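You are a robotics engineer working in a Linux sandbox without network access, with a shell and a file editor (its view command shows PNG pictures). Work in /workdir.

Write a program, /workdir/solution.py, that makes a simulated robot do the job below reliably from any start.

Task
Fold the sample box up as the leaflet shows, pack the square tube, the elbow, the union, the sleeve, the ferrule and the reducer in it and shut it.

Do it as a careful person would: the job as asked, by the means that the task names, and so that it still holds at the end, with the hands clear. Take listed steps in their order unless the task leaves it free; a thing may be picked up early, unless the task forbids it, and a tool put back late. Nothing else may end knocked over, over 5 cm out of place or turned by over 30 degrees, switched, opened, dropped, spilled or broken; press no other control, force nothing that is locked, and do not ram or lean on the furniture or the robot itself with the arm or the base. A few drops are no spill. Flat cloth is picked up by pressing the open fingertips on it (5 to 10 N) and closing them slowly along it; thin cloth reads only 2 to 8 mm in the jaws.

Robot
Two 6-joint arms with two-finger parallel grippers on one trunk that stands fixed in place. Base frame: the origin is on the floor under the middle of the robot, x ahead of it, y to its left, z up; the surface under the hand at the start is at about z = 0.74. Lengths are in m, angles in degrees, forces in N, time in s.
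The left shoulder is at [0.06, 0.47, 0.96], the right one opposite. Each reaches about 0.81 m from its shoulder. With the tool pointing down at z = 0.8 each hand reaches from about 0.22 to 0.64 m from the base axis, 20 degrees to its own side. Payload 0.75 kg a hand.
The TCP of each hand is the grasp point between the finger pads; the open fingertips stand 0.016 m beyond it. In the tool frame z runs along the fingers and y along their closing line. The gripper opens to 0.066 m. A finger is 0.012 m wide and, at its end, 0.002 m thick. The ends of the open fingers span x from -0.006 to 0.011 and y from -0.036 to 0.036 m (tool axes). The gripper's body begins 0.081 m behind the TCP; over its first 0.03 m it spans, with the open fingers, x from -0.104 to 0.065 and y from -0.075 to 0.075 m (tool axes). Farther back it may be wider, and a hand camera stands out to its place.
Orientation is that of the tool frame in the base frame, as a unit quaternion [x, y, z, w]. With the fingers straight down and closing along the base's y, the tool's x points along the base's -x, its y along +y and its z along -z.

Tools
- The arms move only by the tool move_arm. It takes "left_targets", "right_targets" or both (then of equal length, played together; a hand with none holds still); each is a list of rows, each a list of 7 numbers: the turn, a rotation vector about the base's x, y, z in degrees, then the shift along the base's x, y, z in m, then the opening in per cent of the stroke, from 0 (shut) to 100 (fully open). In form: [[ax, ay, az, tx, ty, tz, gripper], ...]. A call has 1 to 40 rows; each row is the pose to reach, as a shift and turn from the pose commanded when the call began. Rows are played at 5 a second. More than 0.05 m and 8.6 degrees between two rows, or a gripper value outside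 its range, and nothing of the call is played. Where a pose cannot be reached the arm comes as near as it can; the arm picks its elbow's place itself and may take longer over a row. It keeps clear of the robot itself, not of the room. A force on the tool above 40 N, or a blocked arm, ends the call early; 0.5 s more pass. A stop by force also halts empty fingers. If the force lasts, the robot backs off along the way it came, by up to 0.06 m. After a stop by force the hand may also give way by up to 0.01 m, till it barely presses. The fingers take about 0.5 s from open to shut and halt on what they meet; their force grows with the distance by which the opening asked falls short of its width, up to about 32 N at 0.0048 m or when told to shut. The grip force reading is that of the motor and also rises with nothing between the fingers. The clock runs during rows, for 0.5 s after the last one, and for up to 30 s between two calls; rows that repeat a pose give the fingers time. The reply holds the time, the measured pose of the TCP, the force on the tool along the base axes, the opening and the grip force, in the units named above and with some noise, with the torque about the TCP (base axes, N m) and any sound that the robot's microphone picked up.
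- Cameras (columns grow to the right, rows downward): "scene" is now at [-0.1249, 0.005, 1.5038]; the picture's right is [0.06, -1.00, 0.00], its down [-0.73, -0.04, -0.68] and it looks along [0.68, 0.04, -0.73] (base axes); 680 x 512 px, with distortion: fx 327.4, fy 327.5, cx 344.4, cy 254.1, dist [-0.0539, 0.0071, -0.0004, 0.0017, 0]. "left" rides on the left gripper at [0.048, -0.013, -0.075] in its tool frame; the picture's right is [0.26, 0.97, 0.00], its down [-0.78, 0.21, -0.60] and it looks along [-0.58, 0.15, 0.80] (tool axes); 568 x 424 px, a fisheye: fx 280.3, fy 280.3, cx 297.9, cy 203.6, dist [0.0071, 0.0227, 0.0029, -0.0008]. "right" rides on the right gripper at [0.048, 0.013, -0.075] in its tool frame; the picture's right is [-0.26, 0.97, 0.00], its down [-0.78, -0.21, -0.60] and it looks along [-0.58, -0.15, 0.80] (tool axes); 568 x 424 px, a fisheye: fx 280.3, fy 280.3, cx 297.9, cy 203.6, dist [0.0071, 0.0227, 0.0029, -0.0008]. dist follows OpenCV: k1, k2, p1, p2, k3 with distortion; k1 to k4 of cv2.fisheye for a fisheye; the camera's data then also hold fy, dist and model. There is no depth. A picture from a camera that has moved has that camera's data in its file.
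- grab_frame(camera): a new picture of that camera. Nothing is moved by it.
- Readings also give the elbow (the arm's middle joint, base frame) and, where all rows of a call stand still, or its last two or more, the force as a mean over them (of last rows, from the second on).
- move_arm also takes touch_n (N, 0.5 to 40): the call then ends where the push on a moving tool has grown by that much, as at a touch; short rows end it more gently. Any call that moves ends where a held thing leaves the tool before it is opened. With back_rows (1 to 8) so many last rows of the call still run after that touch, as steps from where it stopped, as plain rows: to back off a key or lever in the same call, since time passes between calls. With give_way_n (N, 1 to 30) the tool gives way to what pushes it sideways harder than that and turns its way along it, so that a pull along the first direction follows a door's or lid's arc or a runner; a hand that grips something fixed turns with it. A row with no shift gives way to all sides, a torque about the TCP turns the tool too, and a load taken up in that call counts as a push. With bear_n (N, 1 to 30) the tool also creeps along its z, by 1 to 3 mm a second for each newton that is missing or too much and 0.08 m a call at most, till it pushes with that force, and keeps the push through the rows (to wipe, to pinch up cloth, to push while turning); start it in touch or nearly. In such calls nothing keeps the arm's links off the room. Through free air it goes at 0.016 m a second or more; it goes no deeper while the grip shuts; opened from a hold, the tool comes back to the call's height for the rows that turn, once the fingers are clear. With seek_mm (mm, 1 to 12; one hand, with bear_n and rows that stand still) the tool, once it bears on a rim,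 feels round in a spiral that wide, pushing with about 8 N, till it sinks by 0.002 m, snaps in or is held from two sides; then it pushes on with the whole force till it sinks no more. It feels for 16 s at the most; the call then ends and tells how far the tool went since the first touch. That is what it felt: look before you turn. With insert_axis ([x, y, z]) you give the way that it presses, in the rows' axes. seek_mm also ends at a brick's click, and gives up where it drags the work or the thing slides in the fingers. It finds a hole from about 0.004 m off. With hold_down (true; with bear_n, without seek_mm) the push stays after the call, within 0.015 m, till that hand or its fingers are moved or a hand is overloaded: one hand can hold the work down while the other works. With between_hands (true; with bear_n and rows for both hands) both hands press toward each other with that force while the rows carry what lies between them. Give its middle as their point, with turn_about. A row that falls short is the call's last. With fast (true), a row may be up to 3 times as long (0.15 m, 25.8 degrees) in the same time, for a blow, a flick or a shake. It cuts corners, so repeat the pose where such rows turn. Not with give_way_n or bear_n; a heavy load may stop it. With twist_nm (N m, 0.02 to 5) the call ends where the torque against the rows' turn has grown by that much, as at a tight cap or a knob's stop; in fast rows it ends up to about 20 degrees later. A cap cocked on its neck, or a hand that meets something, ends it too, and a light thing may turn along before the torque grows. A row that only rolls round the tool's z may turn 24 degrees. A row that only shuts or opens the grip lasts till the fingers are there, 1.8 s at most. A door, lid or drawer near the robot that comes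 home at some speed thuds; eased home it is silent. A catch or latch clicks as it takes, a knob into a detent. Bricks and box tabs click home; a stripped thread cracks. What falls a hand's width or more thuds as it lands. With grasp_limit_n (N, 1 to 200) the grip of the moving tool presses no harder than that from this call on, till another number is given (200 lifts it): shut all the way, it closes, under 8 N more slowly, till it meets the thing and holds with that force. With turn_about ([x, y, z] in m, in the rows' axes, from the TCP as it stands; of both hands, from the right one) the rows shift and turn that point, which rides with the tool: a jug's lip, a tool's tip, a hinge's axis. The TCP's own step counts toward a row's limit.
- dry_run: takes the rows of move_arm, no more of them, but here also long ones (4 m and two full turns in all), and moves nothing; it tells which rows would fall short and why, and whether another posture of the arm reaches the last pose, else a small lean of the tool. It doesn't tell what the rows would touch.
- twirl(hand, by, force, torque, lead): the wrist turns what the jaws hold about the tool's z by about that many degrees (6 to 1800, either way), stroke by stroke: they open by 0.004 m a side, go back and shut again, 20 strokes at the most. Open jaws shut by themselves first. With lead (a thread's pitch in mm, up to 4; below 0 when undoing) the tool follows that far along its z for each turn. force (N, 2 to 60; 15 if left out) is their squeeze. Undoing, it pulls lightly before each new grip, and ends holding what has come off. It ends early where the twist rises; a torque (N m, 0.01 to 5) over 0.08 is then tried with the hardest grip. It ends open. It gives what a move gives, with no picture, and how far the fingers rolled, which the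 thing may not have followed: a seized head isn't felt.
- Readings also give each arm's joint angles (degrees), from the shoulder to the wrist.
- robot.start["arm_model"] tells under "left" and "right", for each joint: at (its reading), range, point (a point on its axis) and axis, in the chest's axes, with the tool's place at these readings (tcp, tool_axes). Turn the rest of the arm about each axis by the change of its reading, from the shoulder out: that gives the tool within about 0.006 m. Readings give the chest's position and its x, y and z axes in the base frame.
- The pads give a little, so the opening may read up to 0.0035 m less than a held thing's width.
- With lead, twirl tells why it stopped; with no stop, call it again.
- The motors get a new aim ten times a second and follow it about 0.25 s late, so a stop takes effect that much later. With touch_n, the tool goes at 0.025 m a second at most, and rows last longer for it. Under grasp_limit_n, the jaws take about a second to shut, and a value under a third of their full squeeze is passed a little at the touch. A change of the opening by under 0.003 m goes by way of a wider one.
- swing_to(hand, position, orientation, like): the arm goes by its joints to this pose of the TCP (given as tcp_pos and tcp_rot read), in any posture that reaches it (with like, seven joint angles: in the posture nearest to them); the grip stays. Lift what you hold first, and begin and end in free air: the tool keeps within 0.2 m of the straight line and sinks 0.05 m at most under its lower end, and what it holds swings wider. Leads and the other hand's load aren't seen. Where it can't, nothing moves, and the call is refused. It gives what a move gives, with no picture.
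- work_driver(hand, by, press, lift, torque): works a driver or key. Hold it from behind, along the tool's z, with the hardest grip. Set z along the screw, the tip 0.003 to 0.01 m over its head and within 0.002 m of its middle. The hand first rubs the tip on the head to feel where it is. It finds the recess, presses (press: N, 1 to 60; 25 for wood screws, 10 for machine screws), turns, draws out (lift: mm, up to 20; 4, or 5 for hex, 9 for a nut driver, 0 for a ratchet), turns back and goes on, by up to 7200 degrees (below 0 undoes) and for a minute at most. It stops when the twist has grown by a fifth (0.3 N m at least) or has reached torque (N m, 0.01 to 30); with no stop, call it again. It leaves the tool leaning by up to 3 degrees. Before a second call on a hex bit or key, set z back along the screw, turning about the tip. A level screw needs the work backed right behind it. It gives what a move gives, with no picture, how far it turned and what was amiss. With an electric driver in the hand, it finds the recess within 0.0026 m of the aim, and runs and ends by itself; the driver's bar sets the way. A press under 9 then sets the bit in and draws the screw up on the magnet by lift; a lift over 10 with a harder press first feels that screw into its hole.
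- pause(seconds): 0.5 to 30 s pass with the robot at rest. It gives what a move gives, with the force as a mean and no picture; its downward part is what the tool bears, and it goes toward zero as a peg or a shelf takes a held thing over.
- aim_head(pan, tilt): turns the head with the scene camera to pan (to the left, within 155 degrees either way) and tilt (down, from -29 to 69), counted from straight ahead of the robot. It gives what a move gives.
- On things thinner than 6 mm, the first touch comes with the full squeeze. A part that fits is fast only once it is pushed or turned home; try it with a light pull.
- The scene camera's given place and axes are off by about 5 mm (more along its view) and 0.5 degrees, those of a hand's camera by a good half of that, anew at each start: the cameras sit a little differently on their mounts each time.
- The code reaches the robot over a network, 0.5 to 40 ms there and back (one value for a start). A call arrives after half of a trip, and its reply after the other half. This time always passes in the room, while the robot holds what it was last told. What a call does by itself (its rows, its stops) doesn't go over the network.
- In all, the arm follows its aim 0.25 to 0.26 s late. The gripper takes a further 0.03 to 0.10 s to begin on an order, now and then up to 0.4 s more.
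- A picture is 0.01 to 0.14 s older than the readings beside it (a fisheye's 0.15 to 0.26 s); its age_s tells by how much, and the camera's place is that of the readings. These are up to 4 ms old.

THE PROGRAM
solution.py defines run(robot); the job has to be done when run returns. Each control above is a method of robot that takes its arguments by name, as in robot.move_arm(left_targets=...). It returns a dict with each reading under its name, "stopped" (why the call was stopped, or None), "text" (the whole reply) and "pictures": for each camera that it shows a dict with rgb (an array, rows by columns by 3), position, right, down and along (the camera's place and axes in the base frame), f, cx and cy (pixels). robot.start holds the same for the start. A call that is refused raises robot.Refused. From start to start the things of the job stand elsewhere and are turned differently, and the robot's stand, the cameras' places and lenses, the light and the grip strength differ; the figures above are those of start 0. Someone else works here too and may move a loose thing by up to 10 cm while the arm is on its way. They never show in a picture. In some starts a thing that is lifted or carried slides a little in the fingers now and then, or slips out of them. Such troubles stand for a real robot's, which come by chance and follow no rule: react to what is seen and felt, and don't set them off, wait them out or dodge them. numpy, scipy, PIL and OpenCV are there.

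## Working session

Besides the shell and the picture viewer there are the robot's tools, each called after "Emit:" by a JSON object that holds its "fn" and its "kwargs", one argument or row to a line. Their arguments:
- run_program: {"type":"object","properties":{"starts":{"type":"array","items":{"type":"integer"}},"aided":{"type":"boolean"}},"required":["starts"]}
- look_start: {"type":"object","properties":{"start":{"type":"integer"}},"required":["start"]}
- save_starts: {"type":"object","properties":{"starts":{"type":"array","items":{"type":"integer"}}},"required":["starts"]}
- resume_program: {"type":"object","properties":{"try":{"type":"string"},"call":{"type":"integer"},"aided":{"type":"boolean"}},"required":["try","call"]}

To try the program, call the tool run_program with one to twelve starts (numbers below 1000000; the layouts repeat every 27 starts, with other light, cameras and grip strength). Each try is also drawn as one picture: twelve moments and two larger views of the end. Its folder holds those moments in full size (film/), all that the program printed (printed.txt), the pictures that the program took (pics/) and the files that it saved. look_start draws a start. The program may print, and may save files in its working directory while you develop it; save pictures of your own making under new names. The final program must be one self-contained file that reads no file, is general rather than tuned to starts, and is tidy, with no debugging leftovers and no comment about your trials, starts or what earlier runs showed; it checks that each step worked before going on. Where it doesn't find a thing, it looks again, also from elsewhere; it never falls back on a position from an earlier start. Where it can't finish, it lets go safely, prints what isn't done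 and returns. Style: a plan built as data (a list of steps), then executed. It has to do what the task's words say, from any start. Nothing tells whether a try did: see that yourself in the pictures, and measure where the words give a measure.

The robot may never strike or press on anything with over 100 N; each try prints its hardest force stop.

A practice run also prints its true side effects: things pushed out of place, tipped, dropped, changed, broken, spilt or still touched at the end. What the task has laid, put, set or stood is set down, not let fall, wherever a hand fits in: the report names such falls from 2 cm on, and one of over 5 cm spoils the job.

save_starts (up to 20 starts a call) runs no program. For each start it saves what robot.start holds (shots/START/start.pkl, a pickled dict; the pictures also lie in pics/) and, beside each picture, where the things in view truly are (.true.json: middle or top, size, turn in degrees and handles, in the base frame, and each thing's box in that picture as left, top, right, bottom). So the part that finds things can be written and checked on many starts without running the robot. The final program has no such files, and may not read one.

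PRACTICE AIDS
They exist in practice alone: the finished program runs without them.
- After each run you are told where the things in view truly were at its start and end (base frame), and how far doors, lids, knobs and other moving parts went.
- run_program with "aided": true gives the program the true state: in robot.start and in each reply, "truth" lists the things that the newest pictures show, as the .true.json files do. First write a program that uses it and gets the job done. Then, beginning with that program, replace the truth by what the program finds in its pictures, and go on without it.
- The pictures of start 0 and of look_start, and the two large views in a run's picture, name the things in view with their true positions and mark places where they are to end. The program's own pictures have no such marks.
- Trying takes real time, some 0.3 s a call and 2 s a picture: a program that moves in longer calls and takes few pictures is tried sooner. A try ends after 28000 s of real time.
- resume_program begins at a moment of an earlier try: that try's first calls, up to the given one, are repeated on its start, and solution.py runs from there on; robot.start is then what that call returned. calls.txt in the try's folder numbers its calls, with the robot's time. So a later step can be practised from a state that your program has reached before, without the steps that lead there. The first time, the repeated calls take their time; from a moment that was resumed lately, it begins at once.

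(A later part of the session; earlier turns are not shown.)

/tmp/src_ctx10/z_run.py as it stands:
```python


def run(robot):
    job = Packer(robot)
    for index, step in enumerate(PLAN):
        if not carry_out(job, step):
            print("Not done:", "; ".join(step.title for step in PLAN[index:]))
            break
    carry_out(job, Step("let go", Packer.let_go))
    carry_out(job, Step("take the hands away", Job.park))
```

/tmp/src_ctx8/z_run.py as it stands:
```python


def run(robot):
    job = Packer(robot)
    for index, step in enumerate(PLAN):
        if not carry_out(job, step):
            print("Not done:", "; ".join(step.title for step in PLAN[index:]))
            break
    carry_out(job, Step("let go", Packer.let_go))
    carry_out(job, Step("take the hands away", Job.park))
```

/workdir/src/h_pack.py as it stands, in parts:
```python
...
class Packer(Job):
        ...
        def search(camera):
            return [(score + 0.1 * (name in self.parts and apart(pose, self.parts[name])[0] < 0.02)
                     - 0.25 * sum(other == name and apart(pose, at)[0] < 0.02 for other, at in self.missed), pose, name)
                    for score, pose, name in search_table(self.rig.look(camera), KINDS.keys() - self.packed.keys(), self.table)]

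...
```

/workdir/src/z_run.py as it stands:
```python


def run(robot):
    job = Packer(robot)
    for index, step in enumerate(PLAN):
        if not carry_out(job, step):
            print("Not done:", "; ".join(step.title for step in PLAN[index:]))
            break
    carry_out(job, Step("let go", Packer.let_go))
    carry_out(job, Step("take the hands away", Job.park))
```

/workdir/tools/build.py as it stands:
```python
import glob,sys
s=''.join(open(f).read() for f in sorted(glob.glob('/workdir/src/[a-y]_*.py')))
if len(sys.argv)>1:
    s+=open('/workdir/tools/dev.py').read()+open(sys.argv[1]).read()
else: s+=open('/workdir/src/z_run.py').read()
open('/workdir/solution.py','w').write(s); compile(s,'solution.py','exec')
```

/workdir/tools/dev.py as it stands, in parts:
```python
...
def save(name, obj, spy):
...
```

```bash
cd /workdir; for d in runs/099_start*; do echo $d; grep -E "^(11|17|19|22|23) |stopped" $d/log.txt | cut -c1-230; done; python3 tools/build.py; python3 tools/lint.py; python3 -m py_compile solution.py; grep -n -i -E "truth|pickle|open\(|debug|TODO|run 0|start [0-9]" solution.py; wc solution.py; cp solution.py keep/solution_100.py; cp -r src keep/src_100; head -30 solution.py
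```

```text
runs/099_start2007
  [181 move_arm] stopped in row 22 (right hand): the held thing left the tool
  [251 move_arm] stopped in row 2 (left hand): the held thing left the tool
11 291 [240 0.81 Rside 86/86 Lside 85/85 Lfe 93/90 Lbe 89/90] REFUSED rocks 7 clicks 0 [291 0.89 front 90/88 top 64/82 inner 77/61]
11 324 [295 0.88 front 90/88 top 66/82 inner 80/61] [300 0.83] rocks 2 clicks 2 [324 0.90 front 91/90 top 67/88 inner 104/92]
17 495 (488 squ 1.01 d2 e3) g19 g19 (495 squ 1.03 d3 e4)
19 513 (506 uni 1.44 d2 e3) g34 g34 (513 uni 0.68 d2 e5)
22 543 (536 red 1.55 d2 e5) g41 g41 (543 red 0.77 d2 e1)
23 559 [559 0.79 back 91/88 lid 88/93 flap 86/85]
runs/099_start2008
  [184 move_arm] stopped in row 22 (left hand): the held thing left the tool
  [253 move_arm] stopped in row 2 (right hand): the held thing left the tool
11 262 [241 0.83 Rside 87/86 Rfe 90/91 Rbe 97/96 Lside 86/86] SKIPPED [262 0.89 front 51/51 top 72/81 inner 37/27]
11 302 [266 0.89 front 51/51 top 81/81 inner 27/27] S [272 0.85] [278 0.77] rocks 2 clicks 2 [302 0.89 front 89/90 top 74/90 inner 101/89]
17 458 (450 squ 0.89 d1 e3) g19 g19 FORCED (458 squ 1.01 d2 e5)
17 464 [462 0.84] <464 squ 0.90 e5 elb 1.18 e11 uni 1.38 e10 sle 1.28 e11 fer 1.33 e9 red 1.67 e9>
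19 486 (476 uni 1.44 d3 e8) g34 g34 (486 uni 0.68 d3 e6)
22 513 (506 red 1.42 d3 e8) g40 g40 FORCED (513 red 0.76 d2 e5)
22 519 [517 0.85 back 26/27] <519 red 0.90 e6>
23 534 [534 0.81 back 94/88 lid 85/93 flap 87/87]
runs/099_start2009
  [226 move_arm] stopped in row 2 (left hand): the held thing left the tool
11 234 [215 0.82 Rside 86/86 Lside 84/84 Lfe 92/90 Lbe 91/92] HALF SKIPPED [234 0.87 front 50/51 top 78/85 inner 30/20]
11 274 [238 0.87 front 50/51 top 85/85 inner 22/20] S [244 0.85] [250 0.82] rocks 2 clicks 2 [274 0.87 front 91/90 top 72/88 inner 101/91]
17 445 (429 squ 0.94 d3 e6) g19 g19 (436 squ 0.45 d3 e4) (438 squ 0.99 d3 e2) g20 g20 (445 squ 0.98 d3 e4)
19 464 (457 uni 1.36 d3 e2) g34 g34 FORCED (464 uni 0.63 d3 e2)
19 470 [468 0.82] <470 uni 0.90 e4 sle 1.29 e4 fer 1.08 e4 red 1.63 e3>
22 497 (490 red 1.55 d2 e5) g41 g41 (497 red 0.90 d3 e3)
23 513 [513 0.78 back 90/88 lid 88/93 flap 82/87]
runs/099_start2011
  [184 move_arm] stopped in row 22 (right hand): the held thing left the tool
  [185 swing_to] stopped (right hand): the held thing left the tool
  [253 move_arm] stopped in row 2 (left hand): the held thing left the tool
11 263 [242 0.80 Rside 87/86 Lside 85/85 Lfe 93/91 Lbe 96/97] SKIPPED [263 0.85 front 51/51 top 75/80 inner 32/28]
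11 303 [267 0.87 front 50/51 top 85/80 inner 25/28] S [273 0.86 front 45/42] [279 0.82] rocks 2 clicks 2 [303 0.90 front 91/90 top 73/90 inner 99/90]
17 472 (465 squ 0.76 d3 e6) g19 g19 FORCED (472 squ 0.98 d2 e5)
17 478 [476 0.84] <478 squ 0.90 e5 elb 1.07 e6 uni 1.19 e7 sle 1.26 e5 fer 1.24 e4 red 1.60 e3>
19 496 (489 uni 1.44 d1 e6) g34 g34 (496 uni 0.61 d4 e7)
22 526 (519 red 1.54 d2 e4) g41 g41 FORCED (526 red 0.78 d2 e4)
22 532 [530 0.82 back 29/28] <532 red 0.90 e4>
23 547 [547 0.77 back 91/88 lid 88/94 flap 84/86]
runs/099_start2012
  [244 move_arm] stopped in row 2 (left hand): the held thing left the tool
  [247 move_arm] stopped in row 2 (left hand): the held thing left the tool
11 254 [233 0.79 Rside 86/86 Lside 86/85 Lfe 94/91 Lbe 91/91] HALF SKIPPED [254 0.86 front 50/51 top 79/85 inner 30/21]
11 294 [258 0.84 front 50/51 top 87/85 inner 20/21] S [264 0.87] [270 0.84] rocks 2 clicks 2 [294 0.87 front 91/90 top 77/91 inner 97/89]
17 441 (434 squ 0.95 d4 e5) g19 g19 (441 squ 1.02 d4 e5)
19 459 (452 uni 1.44 d2 e6) g34 g34 FORCED (459 uni 0.67 d3 e4)
19 465 [463 0.84] <465 uni 0.90 e5 sle 1.21 e6 fer 1.28 e3 red 1.62 e6>
22 492 (485 red 1.48 d2 e5) g40 g40 (492 red 0.76 d3 e5)
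23 507 [507 0.79 back 90/88 lid 89/94 flap 81/86]
runs/099_start2014
11 259 [240 0.79 Rside 87/86 Lside 86/86 Lfe 92/90 Lbe 93/92] SKIPPED [259 0.84 front 50/51 top 79/80 inner 33/28]
  [291 move_arm] stopped in row 2 (left hand): the held thing left the tool
  [293 swing_to] stopped (left hand): the held thing left the tool
11 304 [263 0.84 front 50/51 top 106/80 inner 58/28] S [269 0.79] [275 0.73] rocks 3 clicks 2 [304 0.85 front 91/90 top 75/89 inner 97/90]
17 460 (453 squ 1.05 d2 e3) g19 g19 FORCED (460 squ 1.02 d2 e4)
17 466 [464 0.80] <466 squ 0.90 e4 elb 1.22 e8 uni 1.21 e5 sle 1.28 e6 fer 1.25 e5 red 1.65 e6>
19 484 (477 uni 1.52 d3 e4) g32 g32 (484 uni 0.66 d4 e2)
22 514 (507 red 1.46 d3 e8) g41 g41 FORCED (514 red 0.69 d4 e4)
22 520 [518 0.82 back 29/28] <520 red 0.90 e6>
23 535 [535 0.80 back 92/88 lid 87/93 flap 89/87]
unused def run 1920
long [(1455, 152), (1606, 156), (1631, 155), (1638, 156), (1640, 155), (1812, 151), (1815, 151)]
  1927  12949 105511 solution.py
"""Folds the sample box, packs the six parts in it and shuts it.

The job is the list PLAN near the end of this file. Each of its steps is checked with the cameras, and tried again if it
did not work. Lengths are in m, angles in degrees unless they are a joint's or a rotation vector's, forces in N.
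"""
import re
from functools import cached_property
from contextlib import suppress
from itertools import combinations, product

import cv2
import numpy as np
from scipy.ndimage import gaussian_filter, map_coordinates, median_filter
from scipy.optimize import least_squares
from scipy.spatial.distance import cdist
from scipy.spatial.transform import Rotation

TABLE = 0.74
CARD = 0.0016
X, Y, Z = np.eye(3)


class Trouble(Exception):
    """A step that could not be done."""


# ---------------------------------------------------------------- geometry

def unit(v):
    v = np.asarray(v, float)
```

Emit:
{"fn": "run_program", "kwargs": {
  "starts": [3002,3003,3004,3005,3006,3007,3008,3009,3010,3011,3012,3013]
}}

```text
start 3002: the program ran to its end; ended at 1013 s after 509 calls; force stops 0; side effects: none; picture: runs/100_start3002/film.png
truly, at the start (base frame, m): sample box middle [0.403, 0.02, 0.741], turned 157.0 degrees; square tube middle [0.325, 0.448, 0.75], turned -87.0 degrees; sample box inside top [0.403, 0.019, 0.742], turned 157.0 degrees; elbow middle [0.387, 0.34, 0.752], turned -139.0 degrees; union middle [0.61, 0.312, 0.755], turned 28.0 degrees; sleeve middle [0.571, -0.245, 0.75], turned 154.0 degrees; ferrule middle [0.384, -0.401, 0.751], turned -20.0 degrees; reducer middle [0.312, -0.253, 0.757], turned -94.0 degrees; sample box back wall middle [0.364, -0.073, 0.741], turned to 0.0 degrees (shut 90.0, open 0.0); sample box lid middle [0.326, -0.164, 0.741], turned to -0.0 degrees (shut 90.0, open 0.0); sample box left lid wing middle [0.434, -0.213, 0.741], turned to 0.0 degrees (shut 90.0, open 0.0); sample box left back ear middle [0.482, -0.122, 0.741], turned to 0.0 degrees (shut 90.0, open 0.0); sample box right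 front ear middle [0.325, 0.163, 0.741], turned to -0.0 degrees (shut 90.0, open 0.0); sample box wall top middle [0.454, 0.141, 0.741], turned to -0.0 degrees (shut 90.0, open 0.0); sample box inner wall middle [0.465, 0.168, 0.741], turned to -0.0 degrees (shut 90.0, open 0.0); sample box lid flap middle [0.29, -0.25, 0.741], turned to -0.0 degrees (shut 90.0, open 0.0)
truly, at the end (base frame, m): sample box middle [0.351, 0.0, 0.741], turned 179.0 degrees; sample box inside top [0.351, -0.001, 0.742], turned 179.0 degrees
truly, parts that move: sample box back wall turns from 90 (shut) to 0 (open) degrees: 0 at the start, -0.2 to 90.5 on the way, 87.9 at the end; sample box lid turns from 90 (shut) to 0 (open) degrees: -0 at the start, -0.9 to 94.6 on the way, 94.6 at the end; sample box left lid wing turns from 90 (shut) to 0 (open) degrees: 0 at the start, 0 to 172 on the way, 91.7 at the end; sample box left back ear turns from 90 (shut) to 0 (open) degrees: 0 at the start, -80.6 to 172 on the way, 89.8 at the end; sample box right front ear turns from 90 (shut) to 0 (open) degrees: -0 at the start, -57.9 to 172 on the way, 89.6 at the end; sample box wall top turns from 90 (shut) to 0 (open) degrees: -0 at the start, -0.2 to 158.6 on the way, 96 at the end; sample box inner wall turns from 90 (shut) to 0 (open) degrees: -0 at the start, -0 to 102.8 on the way, 83.2 at the end; sample box lid flap turns from 90 (shut) to 0 (open) degrees: -0 at the start, -0 to 124 on the way, 85.3 at the end
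shut the lid: the fold is not as it should be

start 3003: the program ran to its end; ended at 1021 s after 516 calls; force stops 1, the hardest at 40 N; side effects: none; picture: runs/100_start3003/film.png
truly, at the start (base frame, m): sample box middle [0.393, 0.18, 0.741], turned -177.0 degrees; square tube middle [0.331, 0.595, 0.75], turned -160.0 degrees; sample box inside top [0.393, 0.179, 0.742], turned -177.0 degrees; elbow middle [0.509, 0.374, 0.752], turned -118.0 degrees; union middle [0.658, 0.446, 0.755], turned -131.0 degrees; sleeve middle [0.337, -0.199, 0.75], turned 36.0 degrees; ferrule middle [0.582, -0.318, 0.751], turned -67.0 degrees; reducer middle [0.51, -0.222, 0.755], turned -10.0 degrees; sample box right lid wing middle [0.285, -0.029, 0.741], turned to 0.0 degrees (shut 90.0, open 0.0); sample box right back ear middle [0.271, 0.072, 0.741], turned to 0.0 degrees (shut 90.0, open 0.0); sample box lid middle [0.403, -0.019, 0.741], turned to 0.0 degrees (shut 90.0, open 0.0); sample box back wall middle [0.398, 0.078, 0.741], turned to -0.0 degrees (shut 90.0, open 0.0); sample box lid flap middle [0.408, -0.113, 0.741], turned to -0.0 degrees (shut 90.0, open 0.0); sample box wall top middle [0.386, 0.311, 0.741], turned to -0.0 degrees (shut 90.0, open 0.0); sample box front wall middle [0.388, 0.282, 0.741], turned to -0.0 degrees (shut 90.0, open 0.0); sample box inner wall middle [0.384, 0.34, 0.741], turned to -0.0 degrees (shut 90.0, open 0.0)
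truly, at the end (base frame, m): sample box middle [0.351, 0.001, 0.741], turned -179.0 degrees; sample box inside top [0.351, 0.0, 0.742], turned -179.0 degrees
truly, parts that move: sample box right lid wing turns from 90 (shut) to 0 (open) degrees: 0 at the start, 0 to 172 on the way, 91.8 at the end; sample box right back ear turns from 90 (shut) to 0 (open) degrees: 0 at the start, -71.3 to 172 on the way, 90.5 at the end; sample box lid turns from 90 (shut) to 0 (open) degrees: 0 at the start, -0.8 to 93 on the way, 93 at the end; sample box back wall turns from 90 (shut) to 0 (open) degrees: -0 at the start, -0.2 to 90.5 on the way, 88.2 at the end; sample box lid flap turns from 90 (shut) to 0 (open) degrees: -0 at the start, -0 to 122.2 on the way, 86 at the end; sample box wall top turns from 90 (shut) to 0 (open) degrees: -0 at the start, -0.2 to 148.6 on the way, 96.7 at the end; sample box front wall turns from 90 (shut) to 0 (open) degrees: -0 at the start, -0.2 to 90.5 on the way, 89.6 at the end; sample box inner wall turns from 90 (shut) to 0 (open) degrees: -0 at the start, -4.8 to 108.2 on the way, 83.4 at the end
crease the inner wall: stopped in row 26 (left hand): the force on the tool passed its limit at 40 N (the readings are from after the stop); the commanded pose is now the measured one

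start 3004: the program ran to its end; ended at 983 s after 489 calls; force stops 0; side effects: none; picture: runs/100_start3004/film.png
truly, at the start (base frame, m): sample box middle [0.442, 0.01, 0.741], turned 180.0 degrees; square tube middle [0.298, 0.448, 0.75], turned -30.0 degrees; sample box inside top [0.442, 0.009, 0.742], turned 180.0 degrees; elbow middle [0.475, 0.386, 0.752], turned -103.0 degrees; union middle [0.596, 0.264, 0.755], turned 92.0 degrees; sleeve middle [0.518, -0.3, 0.752], turned 121.0 degrees; ferrule middle [0.389, -0.353, 0.751], turned -144.0 degrees; reducer middle [0.466, -0.507, 0.755], turned -48.0 degrees; sample box right front ear middle [0.315, 0.112, 0.741], turned to -0.0 degrees (shut 90.0, open 0.0); sample box right side middle [0.314, 0.01, 0.741], turned to -0.0 degrees (shut 90.0, open 0.0); sample box right lid wing middle [0.323, -0.193, 0.741], turned to -0.0 degrees (shut 90.0, open 0.0); sample box front wall middle [0.442, 0.111, 0.741], turned to -0.0 degrees (shut 90.0, open 0.0); sample box wall top middle [0.442, 0.141, 0.741], turned to -0.0 degrees (shut 90.0, open 0.0); sample box lid middle [0.441, -0.19, 0.741], turned to 0.0 degrees (shut 90.0, open 0.0); sample box inner wall middle [0.443, 0.17, 0.741], turned to -0.0 degrees (shut 90.0, open 0.0); sample box lid flap middle [0.441, -0.284, 0.741], turned to -0.0 degrees (shut 90.0, open 0.0)
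truly, at the end (base frame, m): sample box middle [0.355, 0.002, 0.741], turned -180.0 degrees; sample box inside top [0.355, 0.001, 0.742], turned -180.0 degrees
truly, parts that move: sample box right front ear turns from 90 (shut) to 0 (open) degrees: -0 at the start, -58.5 to 170.6 on the way, 89.6 at the end; sample box right side turns from 90 (shut) to 0 (open) degrees: -0 at the start, -0 to 160.8 on the way, 89.6 at the end; sample box right lid wing turns from 90 (shut) to 0 (open) degrees: -0 at the start, -0 to 172 on the way, 91.8 at the end; sample box front wall turns from 90 (shut) to 0 (open) degrees: -0 at the start, -0.1 to 90.5 on the way, 89.5 at the end; sample box wall top turns from 90 (shut) to 0 (open) degrees: -0 at the start, -0.2 to 158.1 on the way, 94.5 at the end; sample box lid turns from 90 (shut) to 0 (open) degrees: 0 at the start, -0.6 to 94.4 on the way, 94.4 at the end; sample box inner wall turns from 90 (shut) to 0 (open) degrees: -0 at the start, -0 to 105.8 on the way, 84.7 at the end; sample box lid flap turns from 90 (shut) to 0 (open) degrees: -0 at the start, -0.2 to 123.2 on the way, 85.5 at the end

start 3005: the program ran to its end; ended at 1070 s after 559 calls; force stops 0; side effects: none; picture: runs/100_start3005/film.png
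truly, at the start (base frame, m): sample box middle [0.429, 0.031, 0.741], turned 175.0 degrees; square tube middle [0.294, 0.31, 0.75], turned 0.0 degrees; sample box inside top [0.429, 0.029, 0.742], turned 175.0 degrees; elbow middle [0.42, 0.313, 0.752], turned -93.0 degrees; union middle [0.554, 0.246, 0.755], turned 142.0 degrees; sleeve middle [0.282, -0.325, 0.75], turned -101.0 degrees; ferrule middle [0.353, -0.358, 0.751], turned -85.0 degrees; reducer middle [0.647, -0.349, 0.755], turned 81.0 degrees; sample box right front ear middle [0.312, 0.143, 0.741], turned to -0.0 degrees (shut 90.0, open 0.0); sample box right side middle [0.302, 0.042, 0.741], turned to 0.0 degrees (shut 90.0, open 0.0); sample box front wall middle [0.439, 0.132, 0.741], turned to -0.0 degrees (shut 90.0, open 0.0); sample box wall top middle [0.441, 0.161, 0.741], turned to -0.0 degrees (shut 90.0, open 0.0); sample box inner wall middle [0.444, 0.19, 0.741], turned to -0.0 degrees (shut 90.0, open 0.0); sample box right back ear middle [0.293, -0.058, 0.741], turned to 0.0 degrees (shut 90.0, open 0.0); sample box right lid wing middle [0.293, -0.161, 0.741], turned to 0.0 degrees (shut 90.0, open 0.0); sample box lid middle [0.411, -0.168, 0.741], turned to 0.0 degrees (shut 90.0, open 0.0)
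truly, at the end (base frame, m): sample box middle [0.348, -0.002, 0.741], turned -179.0 degrees; sample box inside top [0.348, -0.003, 0.742], turned -179.0 degrees
truly, parts that move: sample box right front ear turns from 90 (shut) to 0 (open) degrees: -0 at the start, -57.9 to 170.2 on the way, 89.6 at the end; sample box right side turns from 90 (shut) to 0 (open) degrees: 0 at the start, 0 to 160.7 on the way, 89.7 at the end; sample box front wall turns from 90 (shut) to 0 (open) degrees: -0 at the start, -0.1 to 90.5 on the way, 89.5 at the end; sample box wall top turns from 90 (shut) to 0 (open) degrees: -0 at the start, -0.2 to 158.2 on the way, 95.3 at the end; sample box inner wall turns from 90 (shut) to 0 (open) degrees: -0 at the start, -0 to 105.7 on the way, 83.9 at the end; sample box right back ear turns from 90 (shut) to 0 (open) degrees: 0 at the start, -69.4 to 172 on the way, 90.2 at the end; sample box right lid wing turns from 90 (shut) to 0 (open) degrees: 0 at the start, 0 to 172 on the way, 92 at the end; sample box lid turns from 90 (shut) to 0 (open) degrees: 0 at the start, -1.1 to 92.2 on the way, 92.1 at the end
stand the near wing up: the box could not be slid into place

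start 3006: the program ran to its end; ended at 967 s after 466 calls; force stops 0; side effects: none; picture: runs/100_start3006/film.png
truly, at the start (base frame, m): sample box middle [0.415, 0.087, 0.741], turned 151.0 degrees; square tube middle [0.484, 0.297, 0.751], turned -168.0 degrees; sample box inside top [0.414, 0.086, 0.742], turned 151.0 degrees; elbow middle [0.502, 0.389, 0.752], turned -116.0 degrees; union middle [0.291, 0.39, 0.755], turned 6.0 degrees; sleeve middle [0.43, -0.368, 0.75], turned -90.0 degrees; ferrule middle [0.687, -0.41, 0.751], turned -78.0 degrees; reducer middle [0.362, -0.328, 0.755], turned -70.0 degrees; sample box right side middle [0.303, 0.15, 0.741], turned to 0.0 degrees (shut 90.0, open 0.0); sample box right front ear middle [0.353, 0.238, 0.741], turned to -0.0 degrees (shut 90.0, open 0.0); sample box right back ear middle [0.254, 0.062, 0.741], turned to 0.0 degrees (shut 90.0, open 0.0); sample box lid middle [0.317, -0.087, 0.741], turned to 0.0 degrees (shut 90.0, open 0.0); sample box front wall middle [0.465, 0.176, 0.741], turned to -0.0 degrees (shut 90.0, open 0.0); sample box back wall middle [0.365, -0.002, 0.741], turned to -0.0 degrees (shut 90.0, open 0.0); sample box lid flap middle [0.271, -0.169, 0.741], turned to 0.0 degrees (shut 90.0, open 0.0); sample box left lid wing middle [0.418, -0.148, 0.741], turned to 0.0 degrees (shut 90.0, open 0.0)
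truly, at the end (base frame, m): sample box middle [0.355, -0.002, 0.741], turned -179.0 degrees; sample box inside top [0.355, -0.003, 0.742], turned -179.0 degrees
truly, parts that move: sample box right side turns from 90 (shut) to 0 (open) degrees: 0 at the start, 0 to 161.2 on the way, 89.8 at the end; sample box right front ear turns from 90 (shut) to 0 (open) degrees: -0 at the start, -59.3 to 170.3 on the way, 89.6 at the end; sample box right back ear turns from 90 (shut) to 0 (open) degrees: 0 at the start, -71.2 to 172 on the way, 90.1 at the end; sample box lid turns from 90 (shut) to 0 (open) degrees: 0 at the start, -0.7 to 93 on the way, 93 at the end; sample box front wall turns from 90 (shut) to 0 (open) degrees: -0 at the start, -0.1 to 91.4 on the way, 89.6 at the end; sample box back wall turns from 90 (shut) to 0 (open) degrees: -0 at the start, -0.3 to 90.5 on the way, 87.9 at the end; sample box lid flap turns from 90 (shut) to 0 (open) degrees: 0 at the start, 0 to 123.8 on the way, 85.9 at the end; sample box left lid wing turns from 90 (shut) to 0 (open) degrees: 0 at the start, 0 to 172 on the way, 91.4 at the end

start 3007: the program ran to its end; ended at 990 s after 491 calls; force stops 0; side effects: none; picture: runs/100_start3007/film.png
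truly, at the start (base frame, m): sample box middle [0.416, -0.04, 0.741], turned 28.0 degrees; square tube middle [0.338, 0.325, 0.75], turned -141.0 degrees; sample box inside top [0.415, -0.039, 0.742], turned 28.0 degrees; elbow middle [0.563, 0.3, 0.752], turned -120.0 degrees; union middle [0.638, -0.095, 0.755], turned 57.0 degrees; sleeve middle [0.312, -0.533, 0.75], turned -92.0 degrees; ferrule middle [0.474, -0.352, 0.751], turned 138.0 degrees; reducer middle [0.349, -0.43, 0.755], turned 151.0 degrees; sample box lid middle [0.321, 0.135, 0.741], turned to -0.0 degrees (shut 90.0, open 0.0); sample box back wall middle [0.368, 0.049, 0.741], turned to -0.0 degrees (shut 90.0, open 0.0); sample box right lid wing middle [0.423, 0.195, 0.741], turned to 0.0 degrees (shut 90.0, open 0.0); sample box left lid wing middle [0.215, 0.082, 0.741], turned to 0.0 degrees (shut 90.0, open 0.0); sample box right back ear middle [0.48, 0.109, 0.741], turned to 0.0 degrees (shut 90.0, open 0.0); sample box lid flap middle [0.276, 0.218, 0.741], turned to 0.0 degrees (shut 90.0, open 0.0); sample box left back ear middle [0.255, -0.012, 0.741], turned to 0.0 degrees (shut 90.0, open 0.0); sample box left front ear middle [0.352, -0.19, 0.741], turned to -0.0 degrees (shut 90.0, open 0.0)
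truly, at the end (base frame, m): sample box middle [0.349, -0.001, 0.741], turned 0.0 degrees; sample box inside top [0.349, 0.0, 0.742], turned 0.0 degrees
truly, parts that move: sample box lid turns from 90 (shut) to 0 (open) degrees: -0 at the start, -1.3 to 94.6 on the way, 94.6 at the end; sample box back wall turns from 90 (shut) to 0 (open) degrees: -0 at the start, -0.2 to 90.5 on the way, 87.9 at the end; sample box right lid wing turns from 90 (shut) to 0 (open) degrees: 0 at the start, 0 to 172 on the way, 91.3 at the end; sample box left lid wing turns from 90 (shut) to 0 (open) degrees: 0 at the start, 0 to 172 on the way, 91.6 at the end; sample box right back ear turns from 90 (shut) to 0 (open) degrees: 0 at the start, -79.9 to 172 on the way, 89.5 at the end; sample box lid flap turns from 90 (shut) to 0 (open) degrees: 0 at the start, 0 to 125.5 on the way, 85.3 at the end; sample box left back ear turns from 90 (shut) to 0 (open) degrees: 0 at the start, -70 to 172 on the way, 89.5 at the end; sample box left front ear turns from 90 (shut) to 0 (open) degrees: -0 at the start, -59.1 to 170.7 on the way, 89.6 at the end

start 3008: the program ran to its end; ended at 1035 s after 505 calls; force stops 0; side effects: none; picture: runs/100_start3008/film.png
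truly, at the start (base frame, m): sample box middle [0.484, 0.119, 0.741], turned 172.0 degrees; square tube middle [0.733, 0.267, 0.75], turned 4.0 degrees; sample box inside top [0.484, 0.118, 0.742], turned 172.0 degrees; elbow middle [0.411, 0.423, 0.752], turned -130.0 degrees; union middle [0.32, 0.476, 0.755], turned 10.0 degrees; sleeve middle [0.567, -0.289, 0.75], turned -70.0 degrees; ferrule middle [0.39, -0.387, 0.751], turned 51.0 degrees; reducer middle [0.564, -0.195, 0.755], turned -25.0 degrees; sample box right side middle [0.358, 0.137, 0.741], turned to 0.0 degrees (shut 90.0, open 0.0); sample box right lid wing middle [0.338, -0.065, 0.741], turned to 0.0 degrees (shut 90.0, open 0.0); sample box right front ear middle [0.372, 0.238, 0.741], turned to -0.0 degrees (shut 90.0, open 0.0); sample box right back ear middle [0.343, 0.037, 0.741], turned to 0.0 degrees (shut 90.0, open 0.0); sample box lid middle [0.456, -0.079, 0.741], turned to 0.0 degrees (shut 90.0, open 0.0); sample box lid flap middle [0.442, -0.172, 0.741], turned to -0.0 degrees (shut 90.0, open 0.0); sample box front wall middle [0.499, 0.22, 0.741], turned to -0.0 degrees (shut 90.0, open 0.0); sample box back wall middle [0.47, 0.018, 0.741], turned to -0.0 degrees (shut 90.0, open 0.0)
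truly, at the end (base frame, m): sample box middle [0.347, 0.001, 0.741], turned 179.0 degrees; sample box inside top [0.347, 0.0, 0.742], turned 179.0 degrees
truly, parts that move: sample box right side turns from 90 (shut) to 0 (open) degrees: 0 at the start, 0 to 160.6 on the way, 90 at the end; sample box right lid wing turns from 90 (shut) to 0 (open) degrees: 0 at the start, 0 to 172 on the way, 91.9 at the end; sample box right front ear turns from 90 (shut) to 0 (open) degrees: -0 at the start, -58.4 to 170.8 on the way, 89.6 at the end; sample box right back ear turns from 90 (shut) to 0 (open) degrees: 0 at the start, -69.3 to 172 on the way, 90.1 at the end; sample box lid turns from 90 (shut) to 0 (open) degrees: 0 at the start, -1.2 to 92.9 on the way, 92.9 at the end; sample box lid flap turns from 90 (shut) to 0 (open) degrees: -0 at the start, -0 to 124.6 on the way, 87 at the end; sample box front wall turns from 90 (shut) to 0 (open) degrees: -0 at the start, -0.3 to 90.5 on the way, 89.5 at the end; sample box back wall turns from 90 (shut) to 0 (open) degrees: -0 at the start, -0.4 to 90.5 on the way, 88.2 at the end
pack the square tube: the square tube is not in the fingers

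start 3009: the program ran to its end; ended at 927 s after 443 calls; force stops 0; side effects: none; picture: runs/100_start3009/film.png
truly, at the start (base frame, m): sample box middle [0.409, 0.037, 0.741], turned -180.0 degrees; square tube middle [0.642, 0.426, 0.75], turned 44.0 degrees; sample box inside top [0.409, 0.036, 0.742], turned -180.0 degrees; elbow middle [0.422, 0.386, 0.752], turned -74.0 degrees; union middle [0.674, 0.343, 0.755], turned -92.0 degrees; sleeve middle [0.631, -0.371, 0.75], turned 3.0 degrees; ferrule middle [0.408, -0.326, 0.751], turned -142.0 degrees; reducer middle [0.309, -0.344, 0.755], turned -159.0 degrees; sample box right back ear middle [0.282, -0.064, 0.741], turned to 0.0 degrees (shut 90.0, open 0.0); sample box right lid wing middle [0.292, -0.167, 0.741], turned to 0.0 degrees (shut 90.0, open 0.0); sample box back wall middle [0.41, -0.064, 0.741], turned to -0.0 degrees (shut 90.0, open 0.0); sample box lid middle [0.41, -0.162, 0.741], turned to 0.0 degrees (shut 90.0, open 0.0); sample box right side middle [0.281, 0.037, 0.741], turned to -0.0 degrees (shut 90.0, open 0.0); sample box lid flap middle [0.411, -0.256, 0.741], turned to -0.0 degrees (shut 90.0, open 0.0); sample box right front ear middle [0.281, 0.138, 0.741], turned to -0.0 degrees (shut 90.0, open 0.0); sample box left lid wing middle [0.529, -0.165, 0.741], turned to 0.0 degrees (shut 90.0, open 0.0)
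truly, at the end (base frame, m): sample box middle [0.366, -0.001, 0.741], turned 180.0 degrees; sample box inside top [0.366, -0.002, 0.742], turned 180.0 degrees
truly, parts that move: sample box right back ear turns from 90 (shut) to 0 (open) degrees: 0 at the start, -70.2 to 172 on the way, 90 at the end; sample box right lid wing turns from 90 (shut) to 0 (open) degrees: 0 at the start, 0 to 172 on the way, 91.7 at the end; sample box back wall turns from 90 (shut) to 0 (open) degrees: -0 at the start, -0.2 to 90.5 on the way, 87.9 at the end; sample box lid turns from 90 (shut) to 0 (open) degrees: 0 at the start, -0.7 to 93.1 on the way, 93.1 at the end; sample box right side turns from 90 (shut) to 0 (open) degrees: -0 at the start, -0 to 160.9 on the way, 89.8 at the end; sample box lid flap turns from 90 (shut) to 0 (open) degrees: -0 at the start, -0 to 124.1 on the way, 86.8 at the end; sample box right front ear turns from 90 (shut) to 0 (open) degrees: -0 at the start, -59.1 to 170 on the way, 89.6 at the end; sample box left lid wing turns from 90 (shut) to 0 (open) degrees: 0 at the start, 0 to 172 on the way, 91.5 at the end

start 3010: the program ran to its end; ended at 940 s after 463 calls; force stops 0; side effects: none; picture: runs/100_start3010/film.png
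truly, at the start (base frame, m): sample box middle [0.441, -0.031, 0.741], turned -163.0 degrees; square tube middle [0.492, 0.389, 0.75], turned -116.0 degrees; sample box inside top [0.441, -0.032, 0.742], turned -163.0 degrees; elbow middle [0.504, 0.268, 0.752], turned -134.0 degrees; union middle [0.301, 0.371, 0.755], turned 148.0 degrees; sleeve middle [0.547, -0.319, 0.752], turned -10.0 degrees; ferrule middle [0.344, -0.324, 0.751], turned -121.0 degrees; reducer middle [0.425, -0.368, 0.755], turned -96.0 degrees; sample box right back ear middle [0.349, -0.165, 0.741], turned to 0.0 degrees (shut 90.0, open 0.0); sample box back wall middle [0.471, -0.128, 0.741], turned to -0.0 degrees (shut 90.0, open 0.0); sample box right lid wing middle [0.388, -0.26, 0.741], turned to 0.0 degrees (shut 90.0, open 0.0); sample box right side middle [0.318, -0.069, 0.741], turned to -0.0 degrees (shut 90.0, open 0.0); sample box lid middle [0.5, -0.221, 0.741], turned to -0.0 degrees (shut 90.0, open 0.0); sample box inner wall middle [0.393, 0.122, 0.741], turned to -0.0 degrees (shut 90.0, open 0.0); sample box wall top middle [0.402, 0.095, 0.741], turned to -0.0 degrees (shut 90.0, open 0.0); sample box front wall middle [0.41, 0.067, 0.741], turned to -0.0 degrees (shut 90.0, open 0.0)
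truly, at the end (base frame, m): sample box middle [0.357, -0.002, 0.741], turned 180.0 degrees; sample box inside top [0.357, -0.004, 0.742], turned 180.0 degrees
truly, parts that move: sample box right back ear turns from 90 (shut) to 0 (open) degrees: 0 at the start, -68.4 to 172 on the way, 90 at the end; sample box back wall turns from 90 (shut) to 0 (open) degrees: -0 at the start, -0.2 to 90.5 on the way, 87.9 at the end; sample box right lid wing turns from 90 (shut) to 0 (open) degrees: 0 at the start, 0 to 172 on the way, 91.7 at the end; sample box right side turns from 90 (shut) to 0 (open) degrees: -0 at the start, -0 to 160.4 on the way, 90 at the end; sample box lid turns from 90 (shut) to 0 (open) degrees: -0 at the start, -1.2 to 93.5 on the way, 93.5 at the end; sample box inner wall turns from 90 (shut) to 0 (open) degrees: -0 at the start, -0 to 107.6 on the way, 83.3 at the end; sample box wall top turns from 90 (shut) to 0 (open) degrees: -0 at the start, -0.2 to 158.3 on the way, 96.9 at the end; sample box front wall turns from 90 (shut) to 0 (open) degrees: -0 at the start, -0.1 to 90.5 on the way, 89.6 at the end

start 3011: the program ran to its end; ended at 1073 s after 531 calls; force stops 0; side effects: none; picture: runs/100_start3011/film.png
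truly, at the start (base frame, m): sample box middle [0.386, -0.025, 0.741], turned 164.0 degrees; square tube middle [0.628, 0.258, 0.75], turned 51.0 degrees; sample box inside top [0.386, -0.026, 0.742], turned 164.0 degrees; elbow middle [0.521, 0.361, 0.752], turned -139.0 degrees; union middle [0.303, 0.22, 0.755], turned -155.0 degrees; sleeve middle [0.611, -0.386, 0.75], turned 11.0 degrees; ferrule middle [0.332, -0.377, 0.751], turned 43.0 degrees; reducer middle [0.562, -0.447, 0.755], turned 15.0 degrees; sample box right front ear middle [0.292, 0.109, 0.741], turned to -0.0 degrees (shut 90.0, open 0.0); sample box front wall middle [0.415, 0.073, 0.741], turned to -0.0 degrees (shut 90.0, open 0.0); sample box back wall middle [0.358, -0.122, 0.741], turned to -0.0 degrees (shut 90.0, open 0.0); sample box wall top middle [0.423, 0.101, 0.741], turned to -0.0 degrees (shut 90.0, open 0.0); sample box inner wall middle [0.432, 0.129, 0.741], turned to -0.0 degrees (shut 90.0, open 0.0); sample box lid middle [0.33, -0.216, 0.741], turned to -0.0 degrees (shut 90.0, open 0.0); sample box right side middle [0.263, 0.011, 0.741], turned to -0.0 degrees (shut 90.0, open 0.0); sample box right back ear middle [0.235, -0.086, 0.741], turned to 0.0 degrees (shut 90.0, open 0.0)
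truly, at the end (base frame, m): sample box middle [0.344, -0.001, 0.741], turned -180.0 degrees; sample box inside top [0.344, -0.002, 0.742], turned -180.0 degrees
truly, parts that move: sample box right front ear turns from 90 (shut) to 0 (open) degrees: -0 at the start, -58.3 to 172 on the way, 89.6 at the end; sample box front wall turns from 90 (shut) to 0 (open) degrees: -0 at the start, -0.1 to 90.4 on the way, 89.5 at the end; sample box back wall turns from 90 (shut) to 0 (open) degrees: -0 at the start, -0.4 to 90.5 on the way, 87.8 at the end; sample box wall top turns from 90 (shut) to 0 (open) degrees: -0 at the start, -0.2 to 158.1 on the way, 96.9 at the end; sample box inner wall turns from 90 (shut) to 0 (open) degrees: -0 at the start, -0 to 103.7 on the way, 82.9 at the end; sample box lid turns from 90 (shut) to 0 (open) degrees: -0 at the start, -0.8 to 92.7 on the way, 92.7 at the end; sample box right side turns from 90 (shut) to 0 (open) degrees: -0 at the start, -0 to 161 on the way, 89.8 at the end; sample box right back ear turns from 90 (shut) to 0 (open) degrees: 0 at the start, -70.4 to 172 on the way, 90 at the end
make room for folding: the square tube is not where it should be
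stand the far wing up: an edge could not be lifted off the table

start 3012: the program ran to its end; ended at 998 s after 496 calls; force stops 0; side effects: none; picture: runs/100_start3012/film.png
truly, at the start (base frame, m): sample box middle [0.449, 0.083, 0.741], turned 171.0 degrees; square tube middle [0.616, 0.314, 0.75], turned 2.0 degrees; sample box inside top [0.449, 0.082, 0.742], turned 171.0 degrees; elbow middle [0.519, 0.295, 0.752], turned -149.0 degrees; union middle [0.322, 0.311, 0.755], turned 49.0 degrees; sleeve middle [0.307, -0.27, 0.75], turned 156.0 degrees; ferrule middle [0.446, -0.365, 0.751], turned -124.0 degrees; reducer middle [0.53, -0.291, 0.755], turned -19.0 degrees; sample box lid middle [0.418, -0.114, 0.741], turned to -0.0 degrees (shut 90.0, open 0.0); sample box inner wall middle [0.473, 0.242, 0.741], turned to -0.0 degrees (shut 90.0, open 0.0); sample box wall top middle [0.469, 0.213, 0.741], turned to -0.0 degrees (shut 90.0, open 0.0); sample box lid flap middle [0.404, -0.207, 0.741], turned to -0.0 degrees (shut 90.0, open 0.0); sample box front wall middle [0.464, 0.184, 0.741], turned to -0.0 degrees (shut 90.0, open 0.0); sample box right lid wing middle [0.301, -0.1, 0.741], turned to 0.0 degrees (shut 90.0, open 0.0); sample box back wall middle [0.433, -0.017, 0.741], turned to -0.0 degrees (shut 90.0, open 0.0); sample box right front ear middle [0.338, 0.203, 0.741], turned to -0.0 degrees (shut 90.0, open 0.0)
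truly, at the end (base frame, m): sample box middle [0.347, 0.002, 0.741], turned -180.0 degrees; sample box inside top [0.347, 0.001, 0.742], turned -180.0 degrees
truly, parts that move: sample box lid turns from 90 (shut) to 0 (open) degrees: -0 at the start, -1.5 to 93.1 on the way, 93.1 at the end; sample box inner wall turns from 90 (shut) to 0 (open) degrees: -0 at the start, -0 to 107.1 on the way, 83.2 at the end; sample box wall top turns from 90 (shut) to 0 (open) degrees: -0 at the start, -0.2 to 158.2 on the way, 96 at the end; sample box lid flap turns from 90 (shut) to 0 (open) degrees: -0 at the start, -0 to 122.3 on the way, 86.8 at the end; sample box front wall turns from 90 (shut) to 0 (open) degrees: -0 at the start, -0.1 to 90.5 on the way, 89.5 at the end; sample box right lid wing turns from 90 (shut) to 0 (open) degrees: 0 at the start, 0 to 172 on the way, 91.5 at the end; sample box back wall turns from 90 (shut) to 0 (open) degrees: -0 at the start, -0.2 to 90.5 on the way, 87.9 at the end; sample box right front ear turns from 90 (shut) to 0 (open) degrees: -0 at the start, -58.6 to 172 on the way, 89.6 at the end

start 3013: the program ran to its end; ended at 990 s after 490 calls; force stops 0; side effects: none; picture: runs/100_start3013/film.png
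truly, at the start (base frame, m): sample box middle [0.395, 0.043, 0.741], turned -178.0 degrees; square tube middle [0.353, 0.344, 0.75], turned -90.0 degrees; sample box inside top [0.395, 0.042, 0.742], turned -178.0 degrees; elbow middle [0.528, 0.306, 0.752], turned -105.0 degrees; union middle [0.55, 0.446, 0.755], turned -179.0 degrees; sleeve middle [0.49, -0.416, 0.75], turned -154.0 degrees; ferrule middle [0.627, -0.251, 0.751], turned 78.0 degrees; reducer middle [0.672, -0.334, 0.755], turned 78.0 degrees; sample box wall top middle [0.39, 0.174, 0.741], turned to -0.0 degrees (shut 90.0, open 0.0); sample box front wall middle [0.391, 0.145, 0.741], turned to -0.0 degrees (shut 90.0, open 0.0); sample box inner wall middle [0.389, 0.203, 0.741], turned to -0.0 degrees (shut 90.0, open 0.0); sample box right front ear middle [0.263, 0.14, 0.741], turned to -0.0 degrees (shut 90.0, open 0.0); sample box left front ear middle [0.519, 0.149, 0.741], turned to -0.0 degrees (shut 90.0, open 0.0); sample box right side middle [0.267, 0.038, 0.741], turned to 0.0 degrees (shut 90.0, open 0.0); sample box left side middle [0.523, 0.048, 0.741], turned to 0.0 degrees (shut 90.0, open 0.0); sample box back wall middle [0.399, -0.059, 0.741], turned to -0.0 degrees (shut 90.0, open 0.0)
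truly, at the end (base frame, m): sample box middle [0.351, -0.002, 0.741], turned 179.0 degrees; sample box inside top [0.351, -0.004, 0.742], turned 179.0 degrees
truly, parts that move: sample box wall top turns from 90 (shut) to 0 (open) degrees: -0 at the start, -0.2 to 158.5 on the way, 96.3 at the end; sample box front wall turns from 90 (shut) to 0 (open) degrees: -0 at the start, -0.1 to 90.5 on the way, 89.5 at the end; sample box inner wall turns from 90 (shut) to 0 (open) degrees: -0 at the start, -0.2 to 109 on the way, 82.9 at the end; sample box right front ear turns from 90 (shut) to 0 (open) degrees: -0 at the start, -57.8 to 172 on the way, 89.6 at the end; sample box left front ear turns from 90 (shut) to 0 (open) degrees: -0 at the start, -71.4 to 172 on the way, 89.6 at the end; sample box right side turns from 90 (shut) to 0 (open) degrees: 0 at the start, 0 to 160.3 on the way, 89.8 at the end; sample box left side turns from 90 (shut) to 0 (open) degrees: 0 at the start, 0 to 164.1 on the way, 89.8 at the end; sample box back wall turns from 90 (shut) to 0 (open) degrees: -0 at the start, -0.2 to 90.5 on the way, 87.9 at the end
make room for folding: the square tube is not in the fingers
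```

```bash
cd /workdir; ls runs/100_start3002/pics | tail -24 | grep png; ls runs/100_start3002/film; python3 - <<'E'
import glob,re,numpy as np
from PIL import Image,ImageDraw
A=[];B=[]
for s in range(3002,3014):
    d=f'runs/100_start{s}'
    P=sorted(glob.glob(d+'/pics/*.png'))
    n=lambda p:int(re.search(r'(\d+)_\w+\.png',p)[1])
    sc={n(p) for p in P if 'scene' in p}
    lone=[p for p in P if 'scene' not in p and not ({n(p)-1,n(p)-2}&sc)]
    a=Image.open(lone[-1]).convert('RGB').rotate(180).resize((426,318)); ImageDraw.Draw(a).text((4,4),f'{s} {n(lone[-1])}',fill='yellow'); A.append(np.array(a))
    f=Image.open(d+'/film.png').convert('RGB').crop((130,700,530,880)).resize((600,270)); ImageDraw.Draw(f).text((4,4),str(s),fill='red'); B.append(np.array(f))
Image.fromarray(np.vstack([np.hstack(A[i:i+4]) for i in (0,4,8)])).save('/tmp/a.png')
Image.fromarray(np.vstack([np.hstack(B[i:i+3]) for i in (0,3,6,9)])).save('/tmp/b.png')
E
```

```text
505_right.png
507_right.png
515_right.png
528_scene.png
529_left.png
530_right.png
532_scene.png
533_left.png
534_right.png
547_scene.png
548_left.png
549_right.png
00_0s.png
01_71s.png
02_149s.png
03_265s.png
04_392s.png
05_472s.png
06_562s.png
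07_625s.png
08_748s.png
09_822s.png
10_965s.png
11_1013s.png
```

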